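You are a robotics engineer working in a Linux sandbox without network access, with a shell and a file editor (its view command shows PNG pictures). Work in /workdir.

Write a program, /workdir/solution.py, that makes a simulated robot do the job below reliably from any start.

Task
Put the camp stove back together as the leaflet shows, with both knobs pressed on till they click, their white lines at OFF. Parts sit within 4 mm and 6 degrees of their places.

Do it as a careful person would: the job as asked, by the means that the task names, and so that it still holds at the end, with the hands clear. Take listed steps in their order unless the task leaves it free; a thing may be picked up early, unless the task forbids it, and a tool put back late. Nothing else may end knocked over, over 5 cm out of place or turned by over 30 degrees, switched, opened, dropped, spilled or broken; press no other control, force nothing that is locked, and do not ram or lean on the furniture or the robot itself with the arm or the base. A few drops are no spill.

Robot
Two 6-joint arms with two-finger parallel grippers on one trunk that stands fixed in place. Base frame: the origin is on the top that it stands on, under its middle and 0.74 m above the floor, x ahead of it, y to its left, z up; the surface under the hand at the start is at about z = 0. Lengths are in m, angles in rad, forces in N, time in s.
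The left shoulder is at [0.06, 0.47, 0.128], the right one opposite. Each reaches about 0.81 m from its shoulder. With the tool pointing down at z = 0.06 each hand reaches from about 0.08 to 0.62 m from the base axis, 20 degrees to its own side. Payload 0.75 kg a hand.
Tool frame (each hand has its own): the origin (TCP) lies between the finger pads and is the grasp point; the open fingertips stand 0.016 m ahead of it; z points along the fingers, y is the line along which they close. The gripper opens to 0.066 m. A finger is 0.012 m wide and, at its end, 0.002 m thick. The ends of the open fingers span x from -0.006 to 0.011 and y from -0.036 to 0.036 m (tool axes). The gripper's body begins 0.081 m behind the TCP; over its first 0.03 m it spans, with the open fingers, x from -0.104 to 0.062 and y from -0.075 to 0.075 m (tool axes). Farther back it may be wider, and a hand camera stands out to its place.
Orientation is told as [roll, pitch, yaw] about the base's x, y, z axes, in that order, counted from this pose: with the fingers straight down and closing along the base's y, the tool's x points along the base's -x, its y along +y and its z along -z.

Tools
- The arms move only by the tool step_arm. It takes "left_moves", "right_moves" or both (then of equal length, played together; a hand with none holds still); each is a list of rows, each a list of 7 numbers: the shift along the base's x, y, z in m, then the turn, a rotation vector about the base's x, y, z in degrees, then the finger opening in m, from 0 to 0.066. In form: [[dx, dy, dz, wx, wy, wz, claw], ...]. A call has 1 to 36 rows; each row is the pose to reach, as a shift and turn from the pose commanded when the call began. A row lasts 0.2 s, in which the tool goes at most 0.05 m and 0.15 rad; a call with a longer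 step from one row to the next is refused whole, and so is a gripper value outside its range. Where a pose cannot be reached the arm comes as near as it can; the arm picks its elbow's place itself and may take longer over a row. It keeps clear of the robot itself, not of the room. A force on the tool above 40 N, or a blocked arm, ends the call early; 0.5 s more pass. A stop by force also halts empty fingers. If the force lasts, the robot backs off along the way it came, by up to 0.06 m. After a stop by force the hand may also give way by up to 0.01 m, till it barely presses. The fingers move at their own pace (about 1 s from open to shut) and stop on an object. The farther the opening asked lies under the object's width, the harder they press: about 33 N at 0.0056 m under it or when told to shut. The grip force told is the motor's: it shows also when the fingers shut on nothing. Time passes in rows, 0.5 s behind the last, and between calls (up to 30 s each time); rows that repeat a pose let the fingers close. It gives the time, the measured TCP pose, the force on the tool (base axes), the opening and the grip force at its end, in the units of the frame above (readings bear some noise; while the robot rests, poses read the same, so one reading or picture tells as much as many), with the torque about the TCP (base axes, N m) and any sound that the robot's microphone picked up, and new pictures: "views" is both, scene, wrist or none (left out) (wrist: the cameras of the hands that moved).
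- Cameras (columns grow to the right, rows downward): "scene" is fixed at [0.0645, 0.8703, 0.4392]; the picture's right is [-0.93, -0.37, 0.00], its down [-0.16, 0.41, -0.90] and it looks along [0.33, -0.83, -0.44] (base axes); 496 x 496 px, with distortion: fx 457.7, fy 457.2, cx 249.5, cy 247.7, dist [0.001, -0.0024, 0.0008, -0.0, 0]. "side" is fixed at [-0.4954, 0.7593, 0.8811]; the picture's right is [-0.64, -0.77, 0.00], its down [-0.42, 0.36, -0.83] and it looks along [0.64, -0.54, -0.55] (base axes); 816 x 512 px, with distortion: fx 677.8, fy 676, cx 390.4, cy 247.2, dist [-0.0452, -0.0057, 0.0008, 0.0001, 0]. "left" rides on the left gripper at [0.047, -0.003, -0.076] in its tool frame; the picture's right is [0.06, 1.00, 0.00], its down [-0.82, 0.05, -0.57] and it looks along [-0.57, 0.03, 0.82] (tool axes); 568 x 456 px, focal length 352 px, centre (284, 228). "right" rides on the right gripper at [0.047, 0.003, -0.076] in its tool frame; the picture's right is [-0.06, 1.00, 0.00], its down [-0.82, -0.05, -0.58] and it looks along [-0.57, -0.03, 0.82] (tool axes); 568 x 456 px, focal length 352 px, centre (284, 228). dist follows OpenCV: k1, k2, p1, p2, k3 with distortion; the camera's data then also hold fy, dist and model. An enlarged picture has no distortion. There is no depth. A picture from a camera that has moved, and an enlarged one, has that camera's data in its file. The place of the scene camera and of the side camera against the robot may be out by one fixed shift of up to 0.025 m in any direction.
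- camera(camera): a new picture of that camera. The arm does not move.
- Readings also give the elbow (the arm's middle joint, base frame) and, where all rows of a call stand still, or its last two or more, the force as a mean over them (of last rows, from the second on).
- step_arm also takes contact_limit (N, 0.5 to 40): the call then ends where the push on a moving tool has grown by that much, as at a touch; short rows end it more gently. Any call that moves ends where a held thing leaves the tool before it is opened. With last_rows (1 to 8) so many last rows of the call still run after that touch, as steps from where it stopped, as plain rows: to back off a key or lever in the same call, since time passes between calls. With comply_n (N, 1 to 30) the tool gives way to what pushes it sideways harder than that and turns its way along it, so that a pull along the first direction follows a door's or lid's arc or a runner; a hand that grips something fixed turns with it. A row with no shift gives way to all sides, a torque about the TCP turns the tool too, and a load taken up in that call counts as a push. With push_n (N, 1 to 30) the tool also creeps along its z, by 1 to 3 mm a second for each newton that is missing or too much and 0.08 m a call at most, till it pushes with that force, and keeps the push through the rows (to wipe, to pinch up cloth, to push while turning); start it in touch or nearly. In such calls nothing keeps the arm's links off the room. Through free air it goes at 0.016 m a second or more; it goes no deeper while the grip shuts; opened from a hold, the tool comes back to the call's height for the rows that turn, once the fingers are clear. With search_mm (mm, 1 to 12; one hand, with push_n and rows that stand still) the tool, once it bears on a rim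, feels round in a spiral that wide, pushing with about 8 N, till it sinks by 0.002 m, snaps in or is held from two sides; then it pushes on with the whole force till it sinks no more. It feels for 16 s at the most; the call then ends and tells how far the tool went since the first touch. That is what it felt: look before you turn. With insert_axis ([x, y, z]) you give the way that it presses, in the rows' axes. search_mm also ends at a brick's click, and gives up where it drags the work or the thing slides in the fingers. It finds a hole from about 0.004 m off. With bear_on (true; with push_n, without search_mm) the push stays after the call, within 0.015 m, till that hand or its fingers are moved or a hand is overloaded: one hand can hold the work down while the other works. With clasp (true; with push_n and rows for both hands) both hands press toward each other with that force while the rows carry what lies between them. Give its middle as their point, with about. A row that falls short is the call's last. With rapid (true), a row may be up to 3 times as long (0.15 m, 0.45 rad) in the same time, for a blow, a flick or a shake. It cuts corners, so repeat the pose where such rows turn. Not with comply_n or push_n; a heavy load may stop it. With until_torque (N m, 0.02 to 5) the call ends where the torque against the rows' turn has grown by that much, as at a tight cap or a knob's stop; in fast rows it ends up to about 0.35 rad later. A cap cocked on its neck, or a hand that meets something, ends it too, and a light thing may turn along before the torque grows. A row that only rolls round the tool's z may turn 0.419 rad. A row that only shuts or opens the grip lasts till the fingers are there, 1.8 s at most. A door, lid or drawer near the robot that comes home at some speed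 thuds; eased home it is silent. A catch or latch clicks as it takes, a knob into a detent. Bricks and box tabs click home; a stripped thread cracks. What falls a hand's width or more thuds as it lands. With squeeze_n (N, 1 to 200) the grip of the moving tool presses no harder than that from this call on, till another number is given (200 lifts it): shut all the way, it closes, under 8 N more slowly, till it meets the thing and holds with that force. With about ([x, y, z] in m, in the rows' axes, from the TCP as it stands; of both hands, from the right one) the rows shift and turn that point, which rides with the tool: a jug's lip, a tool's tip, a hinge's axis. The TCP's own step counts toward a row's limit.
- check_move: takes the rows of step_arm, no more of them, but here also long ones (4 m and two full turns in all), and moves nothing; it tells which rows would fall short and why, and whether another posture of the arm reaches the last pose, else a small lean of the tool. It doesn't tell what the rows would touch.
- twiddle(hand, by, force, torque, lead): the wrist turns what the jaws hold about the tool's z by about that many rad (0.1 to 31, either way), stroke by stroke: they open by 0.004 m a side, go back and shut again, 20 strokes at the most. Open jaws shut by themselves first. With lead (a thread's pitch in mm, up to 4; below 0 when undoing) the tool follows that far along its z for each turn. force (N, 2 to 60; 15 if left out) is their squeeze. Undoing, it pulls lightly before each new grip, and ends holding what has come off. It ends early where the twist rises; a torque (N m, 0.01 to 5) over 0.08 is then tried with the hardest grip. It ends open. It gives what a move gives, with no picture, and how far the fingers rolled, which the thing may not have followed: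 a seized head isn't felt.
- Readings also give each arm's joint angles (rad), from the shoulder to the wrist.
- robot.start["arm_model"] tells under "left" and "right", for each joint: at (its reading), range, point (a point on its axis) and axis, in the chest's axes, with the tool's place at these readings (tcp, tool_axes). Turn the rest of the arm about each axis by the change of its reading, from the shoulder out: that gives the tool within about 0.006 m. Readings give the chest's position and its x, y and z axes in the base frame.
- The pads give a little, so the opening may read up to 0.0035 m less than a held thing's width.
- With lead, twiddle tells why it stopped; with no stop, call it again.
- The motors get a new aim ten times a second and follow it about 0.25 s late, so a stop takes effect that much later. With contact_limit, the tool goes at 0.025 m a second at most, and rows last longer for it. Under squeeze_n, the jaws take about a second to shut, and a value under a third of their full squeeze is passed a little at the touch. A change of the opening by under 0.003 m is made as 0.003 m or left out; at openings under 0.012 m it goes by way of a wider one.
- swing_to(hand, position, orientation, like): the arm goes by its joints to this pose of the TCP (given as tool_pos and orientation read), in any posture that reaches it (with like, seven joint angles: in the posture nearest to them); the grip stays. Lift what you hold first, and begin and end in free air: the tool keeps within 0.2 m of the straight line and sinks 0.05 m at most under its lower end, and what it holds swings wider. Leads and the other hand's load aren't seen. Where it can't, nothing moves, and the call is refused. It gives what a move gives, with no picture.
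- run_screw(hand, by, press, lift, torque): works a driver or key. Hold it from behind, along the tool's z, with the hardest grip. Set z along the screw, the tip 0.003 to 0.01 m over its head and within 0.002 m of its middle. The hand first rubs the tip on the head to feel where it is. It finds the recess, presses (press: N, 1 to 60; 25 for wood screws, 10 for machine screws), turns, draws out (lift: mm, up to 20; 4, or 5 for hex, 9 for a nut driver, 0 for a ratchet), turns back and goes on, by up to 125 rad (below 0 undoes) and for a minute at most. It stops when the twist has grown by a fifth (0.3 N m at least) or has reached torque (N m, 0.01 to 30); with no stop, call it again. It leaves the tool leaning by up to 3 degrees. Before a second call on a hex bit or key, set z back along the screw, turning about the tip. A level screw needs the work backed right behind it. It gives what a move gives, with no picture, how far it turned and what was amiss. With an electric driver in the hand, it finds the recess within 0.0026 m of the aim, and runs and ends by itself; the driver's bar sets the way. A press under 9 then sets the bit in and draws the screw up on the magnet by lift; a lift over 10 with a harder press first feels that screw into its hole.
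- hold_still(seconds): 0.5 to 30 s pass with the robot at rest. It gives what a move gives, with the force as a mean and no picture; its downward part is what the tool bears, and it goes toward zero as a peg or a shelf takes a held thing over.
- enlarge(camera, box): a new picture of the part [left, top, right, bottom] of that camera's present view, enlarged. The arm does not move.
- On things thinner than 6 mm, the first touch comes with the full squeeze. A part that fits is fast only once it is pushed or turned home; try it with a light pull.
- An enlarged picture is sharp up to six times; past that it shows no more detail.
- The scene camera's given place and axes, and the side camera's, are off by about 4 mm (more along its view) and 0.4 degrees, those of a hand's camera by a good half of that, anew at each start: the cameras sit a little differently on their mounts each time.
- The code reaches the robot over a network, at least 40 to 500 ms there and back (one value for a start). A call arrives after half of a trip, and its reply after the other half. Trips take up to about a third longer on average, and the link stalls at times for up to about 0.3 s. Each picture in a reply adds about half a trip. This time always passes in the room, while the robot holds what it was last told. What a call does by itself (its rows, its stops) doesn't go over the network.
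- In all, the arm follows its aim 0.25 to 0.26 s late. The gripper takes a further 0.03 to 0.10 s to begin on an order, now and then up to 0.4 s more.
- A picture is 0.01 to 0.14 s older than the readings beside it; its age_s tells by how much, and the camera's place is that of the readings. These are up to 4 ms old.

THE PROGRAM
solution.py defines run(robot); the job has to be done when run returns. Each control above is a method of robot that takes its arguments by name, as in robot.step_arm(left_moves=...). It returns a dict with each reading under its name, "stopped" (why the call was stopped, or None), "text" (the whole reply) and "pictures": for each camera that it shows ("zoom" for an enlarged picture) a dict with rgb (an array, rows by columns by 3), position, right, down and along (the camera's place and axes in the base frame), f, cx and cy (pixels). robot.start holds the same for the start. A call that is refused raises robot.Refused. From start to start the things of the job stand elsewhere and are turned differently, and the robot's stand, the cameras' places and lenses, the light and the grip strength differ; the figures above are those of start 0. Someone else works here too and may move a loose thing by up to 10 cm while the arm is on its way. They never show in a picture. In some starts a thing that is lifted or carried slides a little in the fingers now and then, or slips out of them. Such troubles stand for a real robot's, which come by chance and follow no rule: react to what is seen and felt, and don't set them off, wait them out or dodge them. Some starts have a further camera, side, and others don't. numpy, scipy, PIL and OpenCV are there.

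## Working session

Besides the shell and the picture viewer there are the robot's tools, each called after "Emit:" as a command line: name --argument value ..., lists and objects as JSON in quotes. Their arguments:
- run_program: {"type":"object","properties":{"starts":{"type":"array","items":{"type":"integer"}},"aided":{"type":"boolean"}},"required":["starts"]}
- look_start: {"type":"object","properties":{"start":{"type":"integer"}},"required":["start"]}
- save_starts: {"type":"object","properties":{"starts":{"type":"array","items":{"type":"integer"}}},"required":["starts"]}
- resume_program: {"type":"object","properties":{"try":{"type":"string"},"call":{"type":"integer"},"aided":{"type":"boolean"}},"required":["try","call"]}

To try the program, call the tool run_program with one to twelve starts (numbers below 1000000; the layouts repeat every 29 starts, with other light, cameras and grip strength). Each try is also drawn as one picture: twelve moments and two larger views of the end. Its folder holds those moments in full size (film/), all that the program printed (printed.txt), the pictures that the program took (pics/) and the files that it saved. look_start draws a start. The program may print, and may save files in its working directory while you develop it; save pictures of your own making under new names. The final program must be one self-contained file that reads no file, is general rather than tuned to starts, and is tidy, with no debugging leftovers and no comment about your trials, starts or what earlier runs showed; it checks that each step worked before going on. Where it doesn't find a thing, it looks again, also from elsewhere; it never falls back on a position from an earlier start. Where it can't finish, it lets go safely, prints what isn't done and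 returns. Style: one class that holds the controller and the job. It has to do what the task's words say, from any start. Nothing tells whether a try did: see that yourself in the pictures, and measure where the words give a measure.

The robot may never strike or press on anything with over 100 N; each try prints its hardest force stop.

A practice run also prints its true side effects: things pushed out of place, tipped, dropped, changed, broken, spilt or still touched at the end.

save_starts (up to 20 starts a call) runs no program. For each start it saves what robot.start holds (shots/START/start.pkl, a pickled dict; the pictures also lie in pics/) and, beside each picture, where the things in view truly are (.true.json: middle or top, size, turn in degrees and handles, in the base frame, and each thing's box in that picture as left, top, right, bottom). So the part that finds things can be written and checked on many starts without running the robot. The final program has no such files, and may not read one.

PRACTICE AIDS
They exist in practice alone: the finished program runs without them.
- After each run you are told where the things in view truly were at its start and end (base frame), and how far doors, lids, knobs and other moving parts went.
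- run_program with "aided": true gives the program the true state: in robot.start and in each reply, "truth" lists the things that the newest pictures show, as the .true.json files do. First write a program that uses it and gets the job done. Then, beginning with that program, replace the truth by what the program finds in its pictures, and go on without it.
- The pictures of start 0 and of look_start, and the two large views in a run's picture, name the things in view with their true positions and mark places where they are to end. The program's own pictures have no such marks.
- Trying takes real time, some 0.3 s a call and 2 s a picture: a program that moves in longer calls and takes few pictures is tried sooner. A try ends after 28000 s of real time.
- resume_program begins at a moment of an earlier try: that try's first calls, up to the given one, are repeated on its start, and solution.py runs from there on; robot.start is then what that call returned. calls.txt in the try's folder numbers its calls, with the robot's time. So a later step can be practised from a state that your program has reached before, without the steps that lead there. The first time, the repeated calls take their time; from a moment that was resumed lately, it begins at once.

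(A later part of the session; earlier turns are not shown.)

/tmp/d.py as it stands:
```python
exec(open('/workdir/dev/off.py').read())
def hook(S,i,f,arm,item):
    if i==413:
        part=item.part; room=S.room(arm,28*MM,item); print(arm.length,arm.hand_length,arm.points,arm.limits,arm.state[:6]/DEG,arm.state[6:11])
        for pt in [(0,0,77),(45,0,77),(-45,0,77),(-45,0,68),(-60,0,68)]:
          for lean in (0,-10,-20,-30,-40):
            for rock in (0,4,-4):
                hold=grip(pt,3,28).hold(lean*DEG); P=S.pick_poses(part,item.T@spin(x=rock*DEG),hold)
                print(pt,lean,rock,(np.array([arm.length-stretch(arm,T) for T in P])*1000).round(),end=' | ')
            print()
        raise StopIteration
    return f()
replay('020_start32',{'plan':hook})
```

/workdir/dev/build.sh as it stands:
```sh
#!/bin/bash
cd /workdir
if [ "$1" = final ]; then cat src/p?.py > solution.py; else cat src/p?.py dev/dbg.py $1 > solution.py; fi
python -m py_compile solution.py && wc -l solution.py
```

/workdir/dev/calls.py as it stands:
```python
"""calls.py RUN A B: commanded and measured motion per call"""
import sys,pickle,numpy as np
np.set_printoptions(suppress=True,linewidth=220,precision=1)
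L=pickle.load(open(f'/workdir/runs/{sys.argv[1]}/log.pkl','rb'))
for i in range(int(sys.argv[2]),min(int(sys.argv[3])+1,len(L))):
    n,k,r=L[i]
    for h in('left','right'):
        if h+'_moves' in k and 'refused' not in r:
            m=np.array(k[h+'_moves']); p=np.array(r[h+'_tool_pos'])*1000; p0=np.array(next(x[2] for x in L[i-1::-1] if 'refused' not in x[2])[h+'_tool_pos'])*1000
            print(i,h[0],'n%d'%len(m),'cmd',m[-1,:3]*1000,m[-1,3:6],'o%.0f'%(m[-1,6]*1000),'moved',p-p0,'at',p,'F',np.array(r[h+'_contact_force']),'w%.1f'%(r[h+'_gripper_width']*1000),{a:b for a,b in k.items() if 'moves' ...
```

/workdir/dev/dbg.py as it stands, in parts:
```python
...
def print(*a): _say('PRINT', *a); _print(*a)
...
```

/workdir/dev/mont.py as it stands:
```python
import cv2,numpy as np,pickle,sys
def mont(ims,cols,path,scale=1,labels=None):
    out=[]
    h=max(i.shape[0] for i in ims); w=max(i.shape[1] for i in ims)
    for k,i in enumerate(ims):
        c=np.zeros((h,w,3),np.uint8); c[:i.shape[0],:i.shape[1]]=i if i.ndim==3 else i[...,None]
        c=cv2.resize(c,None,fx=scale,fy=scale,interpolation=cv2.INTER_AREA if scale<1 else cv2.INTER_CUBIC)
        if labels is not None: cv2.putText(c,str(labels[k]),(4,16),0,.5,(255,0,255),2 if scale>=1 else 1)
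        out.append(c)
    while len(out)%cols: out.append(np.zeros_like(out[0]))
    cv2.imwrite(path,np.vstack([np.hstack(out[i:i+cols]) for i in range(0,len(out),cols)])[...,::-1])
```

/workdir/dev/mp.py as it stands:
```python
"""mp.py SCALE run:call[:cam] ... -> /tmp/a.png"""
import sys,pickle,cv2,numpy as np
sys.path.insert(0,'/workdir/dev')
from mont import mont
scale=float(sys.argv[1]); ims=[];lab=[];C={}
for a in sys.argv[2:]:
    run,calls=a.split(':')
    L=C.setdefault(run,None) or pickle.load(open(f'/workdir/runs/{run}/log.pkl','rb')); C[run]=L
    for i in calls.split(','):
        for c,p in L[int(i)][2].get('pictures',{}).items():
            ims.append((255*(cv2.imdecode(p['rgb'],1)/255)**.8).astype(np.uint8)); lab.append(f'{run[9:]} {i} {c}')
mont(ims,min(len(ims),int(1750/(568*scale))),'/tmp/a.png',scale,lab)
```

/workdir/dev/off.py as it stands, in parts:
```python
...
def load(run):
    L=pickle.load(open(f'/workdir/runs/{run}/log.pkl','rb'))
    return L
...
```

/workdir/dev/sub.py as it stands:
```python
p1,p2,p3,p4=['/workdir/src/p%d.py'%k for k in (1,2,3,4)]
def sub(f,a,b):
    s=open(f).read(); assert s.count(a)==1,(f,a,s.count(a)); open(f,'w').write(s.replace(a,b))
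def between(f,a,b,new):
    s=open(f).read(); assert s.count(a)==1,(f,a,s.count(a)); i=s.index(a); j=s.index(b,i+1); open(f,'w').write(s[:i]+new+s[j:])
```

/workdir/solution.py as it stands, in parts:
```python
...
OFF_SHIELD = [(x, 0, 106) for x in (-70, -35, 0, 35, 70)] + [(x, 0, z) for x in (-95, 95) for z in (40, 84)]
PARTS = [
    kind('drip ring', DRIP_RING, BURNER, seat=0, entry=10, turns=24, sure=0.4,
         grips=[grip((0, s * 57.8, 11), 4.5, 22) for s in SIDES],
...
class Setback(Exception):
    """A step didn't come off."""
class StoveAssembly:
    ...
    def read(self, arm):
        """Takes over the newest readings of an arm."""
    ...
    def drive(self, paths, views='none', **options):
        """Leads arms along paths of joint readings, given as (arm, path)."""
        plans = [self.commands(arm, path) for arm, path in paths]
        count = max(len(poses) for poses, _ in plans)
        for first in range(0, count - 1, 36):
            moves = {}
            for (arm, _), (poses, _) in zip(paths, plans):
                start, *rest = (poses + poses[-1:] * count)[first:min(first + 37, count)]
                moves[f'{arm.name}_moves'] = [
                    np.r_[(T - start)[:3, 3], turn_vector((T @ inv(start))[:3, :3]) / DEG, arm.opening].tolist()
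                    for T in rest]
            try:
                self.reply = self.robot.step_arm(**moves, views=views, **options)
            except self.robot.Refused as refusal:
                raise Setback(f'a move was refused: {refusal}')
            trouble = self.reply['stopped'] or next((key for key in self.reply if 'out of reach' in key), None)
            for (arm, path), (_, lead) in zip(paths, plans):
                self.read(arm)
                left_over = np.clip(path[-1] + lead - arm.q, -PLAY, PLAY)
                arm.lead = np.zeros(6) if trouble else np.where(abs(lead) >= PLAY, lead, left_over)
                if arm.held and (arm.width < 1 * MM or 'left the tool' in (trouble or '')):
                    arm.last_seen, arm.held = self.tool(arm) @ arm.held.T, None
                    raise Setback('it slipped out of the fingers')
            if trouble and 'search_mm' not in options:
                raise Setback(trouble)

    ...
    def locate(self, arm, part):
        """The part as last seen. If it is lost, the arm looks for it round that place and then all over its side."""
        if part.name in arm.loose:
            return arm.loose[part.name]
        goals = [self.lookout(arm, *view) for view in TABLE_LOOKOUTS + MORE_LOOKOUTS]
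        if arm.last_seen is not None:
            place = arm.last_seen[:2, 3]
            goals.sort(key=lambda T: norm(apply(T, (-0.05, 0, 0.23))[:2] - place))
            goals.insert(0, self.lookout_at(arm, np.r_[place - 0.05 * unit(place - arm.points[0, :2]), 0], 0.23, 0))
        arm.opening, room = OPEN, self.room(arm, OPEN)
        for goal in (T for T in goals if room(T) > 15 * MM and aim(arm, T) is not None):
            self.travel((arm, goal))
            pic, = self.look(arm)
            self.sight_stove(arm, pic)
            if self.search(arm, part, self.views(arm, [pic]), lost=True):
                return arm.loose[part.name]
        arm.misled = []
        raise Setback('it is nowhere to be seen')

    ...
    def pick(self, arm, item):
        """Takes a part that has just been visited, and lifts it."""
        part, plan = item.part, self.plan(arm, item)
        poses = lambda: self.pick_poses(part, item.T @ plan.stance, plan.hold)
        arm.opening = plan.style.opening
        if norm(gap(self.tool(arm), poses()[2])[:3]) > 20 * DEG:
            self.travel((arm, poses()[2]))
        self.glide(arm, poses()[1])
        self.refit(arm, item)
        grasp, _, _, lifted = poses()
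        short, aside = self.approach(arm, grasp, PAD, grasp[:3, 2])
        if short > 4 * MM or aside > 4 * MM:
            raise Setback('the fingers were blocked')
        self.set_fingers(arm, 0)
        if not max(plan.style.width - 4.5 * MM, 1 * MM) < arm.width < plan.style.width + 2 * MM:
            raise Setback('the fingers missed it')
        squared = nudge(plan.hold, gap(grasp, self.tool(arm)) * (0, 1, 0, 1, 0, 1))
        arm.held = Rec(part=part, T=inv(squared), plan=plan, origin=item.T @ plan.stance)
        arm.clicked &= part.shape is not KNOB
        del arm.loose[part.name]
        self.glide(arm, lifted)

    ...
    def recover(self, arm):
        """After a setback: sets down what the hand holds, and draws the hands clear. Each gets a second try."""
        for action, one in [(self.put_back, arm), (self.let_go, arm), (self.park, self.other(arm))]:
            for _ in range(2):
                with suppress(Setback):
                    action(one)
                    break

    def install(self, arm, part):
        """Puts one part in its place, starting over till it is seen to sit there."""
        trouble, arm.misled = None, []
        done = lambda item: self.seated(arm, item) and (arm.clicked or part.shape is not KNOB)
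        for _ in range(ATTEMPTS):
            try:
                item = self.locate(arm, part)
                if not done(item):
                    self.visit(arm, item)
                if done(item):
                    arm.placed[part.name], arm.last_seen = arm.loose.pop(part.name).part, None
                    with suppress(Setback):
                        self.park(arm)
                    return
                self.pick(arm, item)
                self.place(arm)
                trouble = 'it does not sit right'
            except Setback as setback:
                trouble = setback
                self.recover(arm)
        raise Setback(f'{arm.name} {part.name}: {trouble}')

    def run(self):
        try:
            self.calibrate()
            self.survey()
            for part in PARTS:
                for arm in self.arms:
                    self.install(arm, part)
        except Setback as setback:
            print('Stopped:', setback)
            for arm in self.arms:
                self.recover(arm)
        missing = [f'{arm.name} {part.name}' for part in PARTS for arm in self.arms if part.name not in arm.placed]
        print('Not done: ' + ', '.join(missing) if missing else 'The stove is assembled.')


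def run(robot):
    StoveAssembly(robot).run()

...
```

View /workdir/runs/026_start66/film.png

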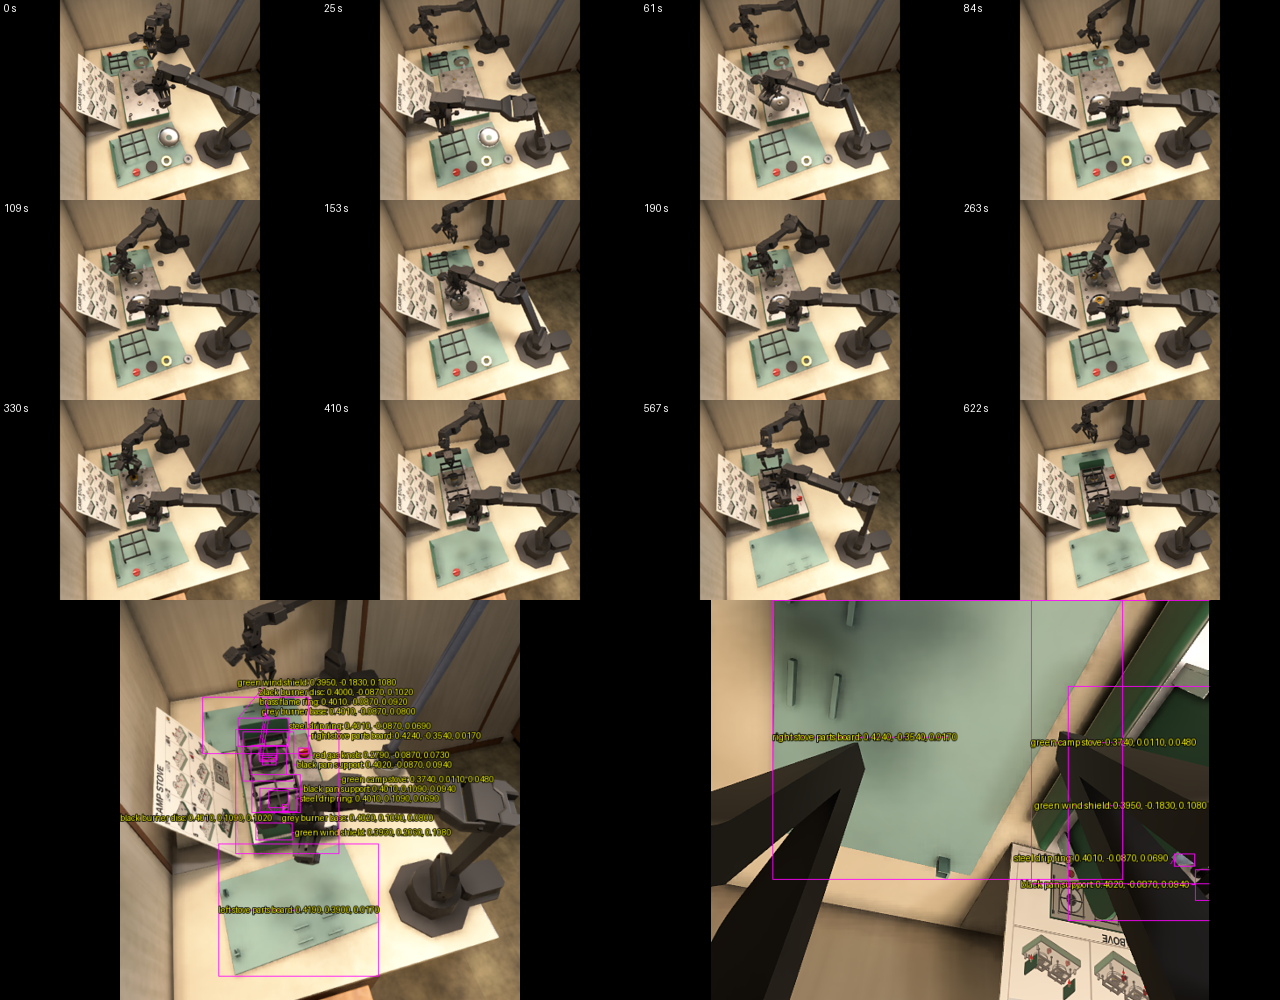

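```bash
cd /workdir && sed -n 166p runs/026_start66/trace.txt; awk '/DONE right drip/{f=1} f{print substr($0,1,150)} /DONE left burner base/{exit}' runs/026_start79/trace.txt | head -12; python dev/calls.py 026_start79 78 85 | cut -c1-170; python - <<'E'
import pickle
L=pickle.load(open('/workdir/runs/026_start66/log.pkl','rb')); print([i for i in range(360,370) if L[i][2].get('pictures')])
L=pickle.load(open('/workdir/runs/026_start79/log.pkl','rb')); print([i for i in range(70,100) if L[i][2].get('pictures')])
E
python dev/mp.py 0.75 026_start66:367 026_start79:$(python -c "
import pickle
L=pickle.load(open('/workdir/runs/026_start79/log.pkl','rb')); print(','.join([str(i) for i in range(72,100) if L[i][2].get('pictures')][:3]))")
```

```text
# placed rot[0.7 0.3 0.2] pos[ 0.4  0.5 -1.3] 0.75
#76 t113 install DONE right drip ring
#76 t113 plan left burner base w48 lean 10 pick -41 place 30
#78 t116 inspect [164.6 367.    0.4] tilt 1 head 4
#78 t116 plan left burner base w48 lean 10 pick -41 place 30
#80 t120 refit m0.81 [165.3 366.8  -0.4] tilt 1 head 4
#84 t124 approach short -4.9 aside 4.3
#84 pick SETBACK the fingers were blocked
#88 t129 plan left burner base w48 lean 20 pick -41 place -135
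#90 t132 inspect [164.8 366.8  -0.2] tilt 1 head 4
#90 t132 plan left burner base w48 lean 10 pick -41 place 30
#92 t135 refit m0.85 [165.5 366.8  -0.4] tilt 1 head 4
#96 t140 approach short -0.4 aside 0.7
78 l n1 cmd [-0.  0.  0.] [-0. -0. -0.] o66 moved [-0.7  0.4 -0.4] at [166.4 349.4  99.4] F [ 5.3 -3.6  0.9] w65.6 {'views': 'wrist'} 
79 l n4 cmd [ -2.2   5.8 -59.8] [1.2 3.3 0.3] o66 moved [ -1.3   4.4 -55.4] at [165.1 353.8  44. ] F [ 0.5 -1.5  4.1] w65.6  
80 l n1 cmd [ 0. -0. -0.] [-0. -0. -0.] o66 moved [ 0.4  0.2 -1.4] at [165.5 354.   42.6] F [-0.3 -1.5  3.4] w65.6 {'views': 'wrist'} 
81 l n1 cmd [ 0.9 -0.6 -4.5] [-3.5 -3.7  0.9] o66 moved [ 0.6  0.3 -6.8] at [166.1 354.3  35.8] F [ 3.3 -6.  -1.7] w65.6  
82 l n1 cmd [-2.9  1.3 -5.7] [-0.3 -0.3 -0.1] o66 moved [-3.2  2.3 -5.4] at [162.9 356.6  30.4] F [ 4.9 -2.8 -1.2] w65.6  
83 l n1 cmd [ 0.2  0.6 -3.9] [ 0.3 -0.3 -0.3] o66 moved [ 0.7 -1.  -1.9] at [163.6 355.6  28.5] F [ 3.  -1.2  1.6] w65.6  
84 l n1 cmd [-1.7  2.1 -7.6] [ 1.9  2.1 -0.4] o66 moved [-3.7  4.2 -8.4] at [159.9 359.8  20.1] F [-3.   1.8  2. ] w65.6  
85 l n1 cmd [0. 0. 0.] [ 0. -0. -0.] o66 moved [ 0.3  0.1 -0.4] at [160.2 359.9  19.7] F [-3.7  3.4  1.3] w65.6  
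[360, 367]
[71, 75, 78, 80, 90, 92]
```

View /tmp/a.png

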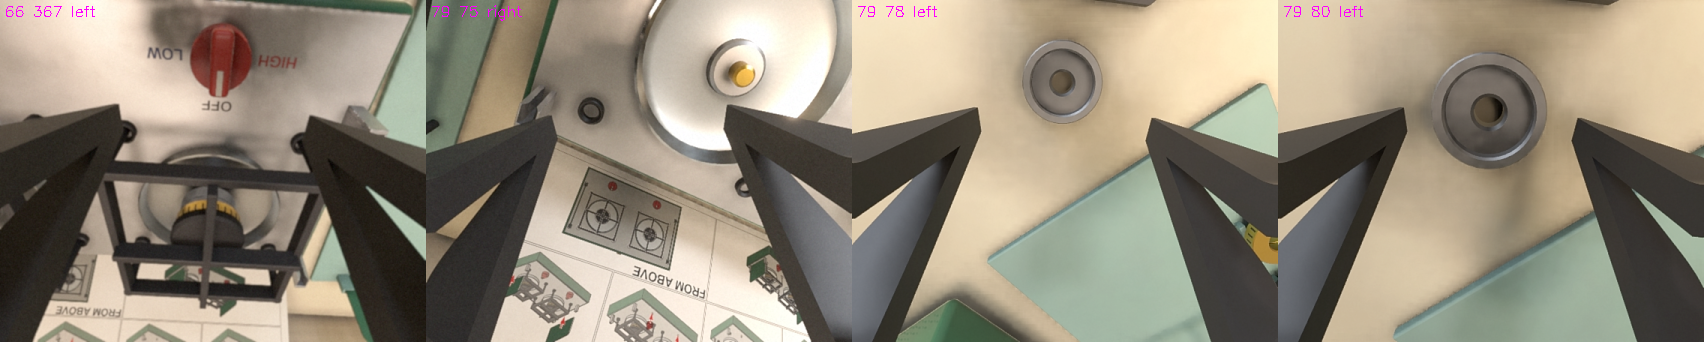

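```bash
cd /workdir && python - <<'E'
exec(open('/workdir/dev/sub.py').read())
sub(p4,'''    def run(self):
        try:''','''    def run(self):
        """Does the job in the leaflet's order. If anything stops it, the hands let go and what is left is told."""
        try:''')
sub(p4,'''        except Setback as setback:
            print('Stopped:', setback)''','''        except Exception as trouble:
            print('Stopped:', trouble)''')
sub(p4,"raise Setback('the fingers were blocked')","raise Setback('the fingers did not get to it')")
sub(p4,"raise Setback(f'a move was refused: {refusal}')","raise Setback(f'a move was refused: {refusal}') from refusal")
sub(p3,"PARTS = [\n","\n# The parts of each burner, in the order in which the leaflet has them put on.\nPARTS = [\n")
E
dev/build.sh final; awk 'length>120{print FNR": "$0}' solution.py; grep -n -i -E "open\(|pickle|truth|debug|trial|start [0-9]|import " solution.py; python - <<'E'
import ast,re,collections
src=open('/workdir/solution.py').read(); t=ast.parse(src)
names=[n.name for n in ast.walk(t) if isinstance(n,(ast.FunctionDef,ast.ClassDef))]+[x.id for n in t.body if isinstance(n,ast.Assign) for tg in n.targets for x in ast.walk(tg) if isinstance(x,ast.Name)]
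print('unused:',[n for n in names if len(re.findall(r'\b'+n+r'\b',src))<2])
print('classes:',[n.name for n in t.body if isinstance(n,ast.ClassDef)])
E
grep -n "#" solution.py | grep -v -- "-----" | cut -c1-170; sed -n '/def install/,$p' solution.py | tail -48
```

```text
1516 solution.py
6:from contextlib import suppress
7:from types import SimpleNamespace as Rec
9:import cv2
10:import numpy as np
11:from numpy.linalg import inv, norm
12:from scipy.optimize import least_squares
13:from scipy.spatial import ConvexHull
14:from scipy.spatial.transform import Rotation
unused: ['__init__']
classes: ['Setback', 'StoveAssembly']
302:REST = (-94, 46)  # a free spot on the plate
333:PAD = np.array([3, 0, 13]) * MM  # where the fingertips bear on what they hold
351:# What stands round the work, in the stove's frame: the walls, the stove's body and the leaflet.
373:WAIST_LIMIT = 1.37  # beyond this the arm meets the trunk
374:WRIST_LIMIT = 0.2  # the wrist doesn't pass through the straight
401:# What is estimated for each arm: 6 joint offsets, sag of shoulder and elbow, tilt and height of the stand,
402:# turn and shift of the hand, and the stove's x, y and heading.
629:# The parts of each burner, in the order in which the leaflet has them put on.
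716:PLAY = np.array([3.5, 20, 9.5, 5.5, 5.7, 5.5]) / 1000  # how far each joint trails its command while it moves, rad
717:DROOP = 0.045  # how much lower the tool hangs for each metre of reach
719:OVER_ALL = 0.102  # the tool's height at which the fingers pass over any part that lies on the table
721:BLOCKED = 20  # the push at which the hand has surely met something, N
724:# Ways in which a part may have moved between the pads: its swing (degrees), then its shift along the tool's x and z.
727:# Lookouts: bearing (degrees outward), reach and height about an arm's foot, then the tool's lean and twist.
    def recover(self, arm):
        """After a setback: sets down what the hand holds, and draws the hands clear. Each gets a second try."""
        for action, one in [(self.put_back, arm), (self.let_go, arm), (self.park, self.other(arm))]:
            for _ in range(2):
                with suppress(Setback):
                    action(one)
                    break

    def install(self, arm, part):
        """Puts one part in its place, starting over till it is seen to sit there."""
        trouble, arm.misled = None, []
        done = lambda item: self.seated(arm, item) and (arm.clicked or part.shape is not KNOB)
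        for _ in range(ATTEMPTS):
            try:
                item = self.locate(arm, part)
                if not done(item):
                    self.visit(arm, item)
                if done(item):
                    arm.placed[part.name], arm.last_seen = arm.loose.pop(part.name).part, None
                    with suppress(Setback):
                        self.park(arm)
                    return
                self.pick(arm, item)
                self.place(arm)
                trouble = 'it does not sit right'
            except Setback as setback:
                trouble = setback
                self.recover(arm)
        raise Setback(f'{arm.name} {part.name}: {trouble}')

    def run(self):
        """Does the job in the leaflet's order. If anything stops it, the hands let go and what is left is told."""
        try:
            self.calibrate()
            self.survey()
            for part in PARTS:
                for arm in self.arms:
                    self.install(arm, part)
        except Exception as trouble:
            print('Stopped:', trouble)
            for arm in self.arms:
                self.recover(arm)
        missing = [f'{arm.name} {part.name}' for part in PARTS for arm in self.arms if part.name not in arm.placed]
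        print('Not done: ' + ', '.join(missing) if missing else 'The stove is assembled.')


def run(robot):
    StoveAssembly(robot).run()
```

```bash
cd /workdir && python - <<'E'
exec(open('/workdir/dev/sub.py').read())
sub(p4,"        trouble, arm.misled = None, []\n","        arm.misled = []\n")
sub(p4,'''                trouble = 'it does not sit right'
            except Setback as setback:
                trouble = setback
                self.recover(arm)
        raise Setback(f'{arm.name} {part.name}: {trouble}')
''','''            except Setback as setback:
                print(f'Setback with the {arm.name} {part.name}: {setback}')
                self.recover(arm)
        raise Setback(f'the {arm.name} {part.name} could not be put in its place')
''')
E
dev/build.sh final; rm -rf src_v027; cp -r src src_v027; md5sum solution.py
```

```text
1515 solution.py
307ecdad96b827e1b47a6b4c0a778157  solution.py
```

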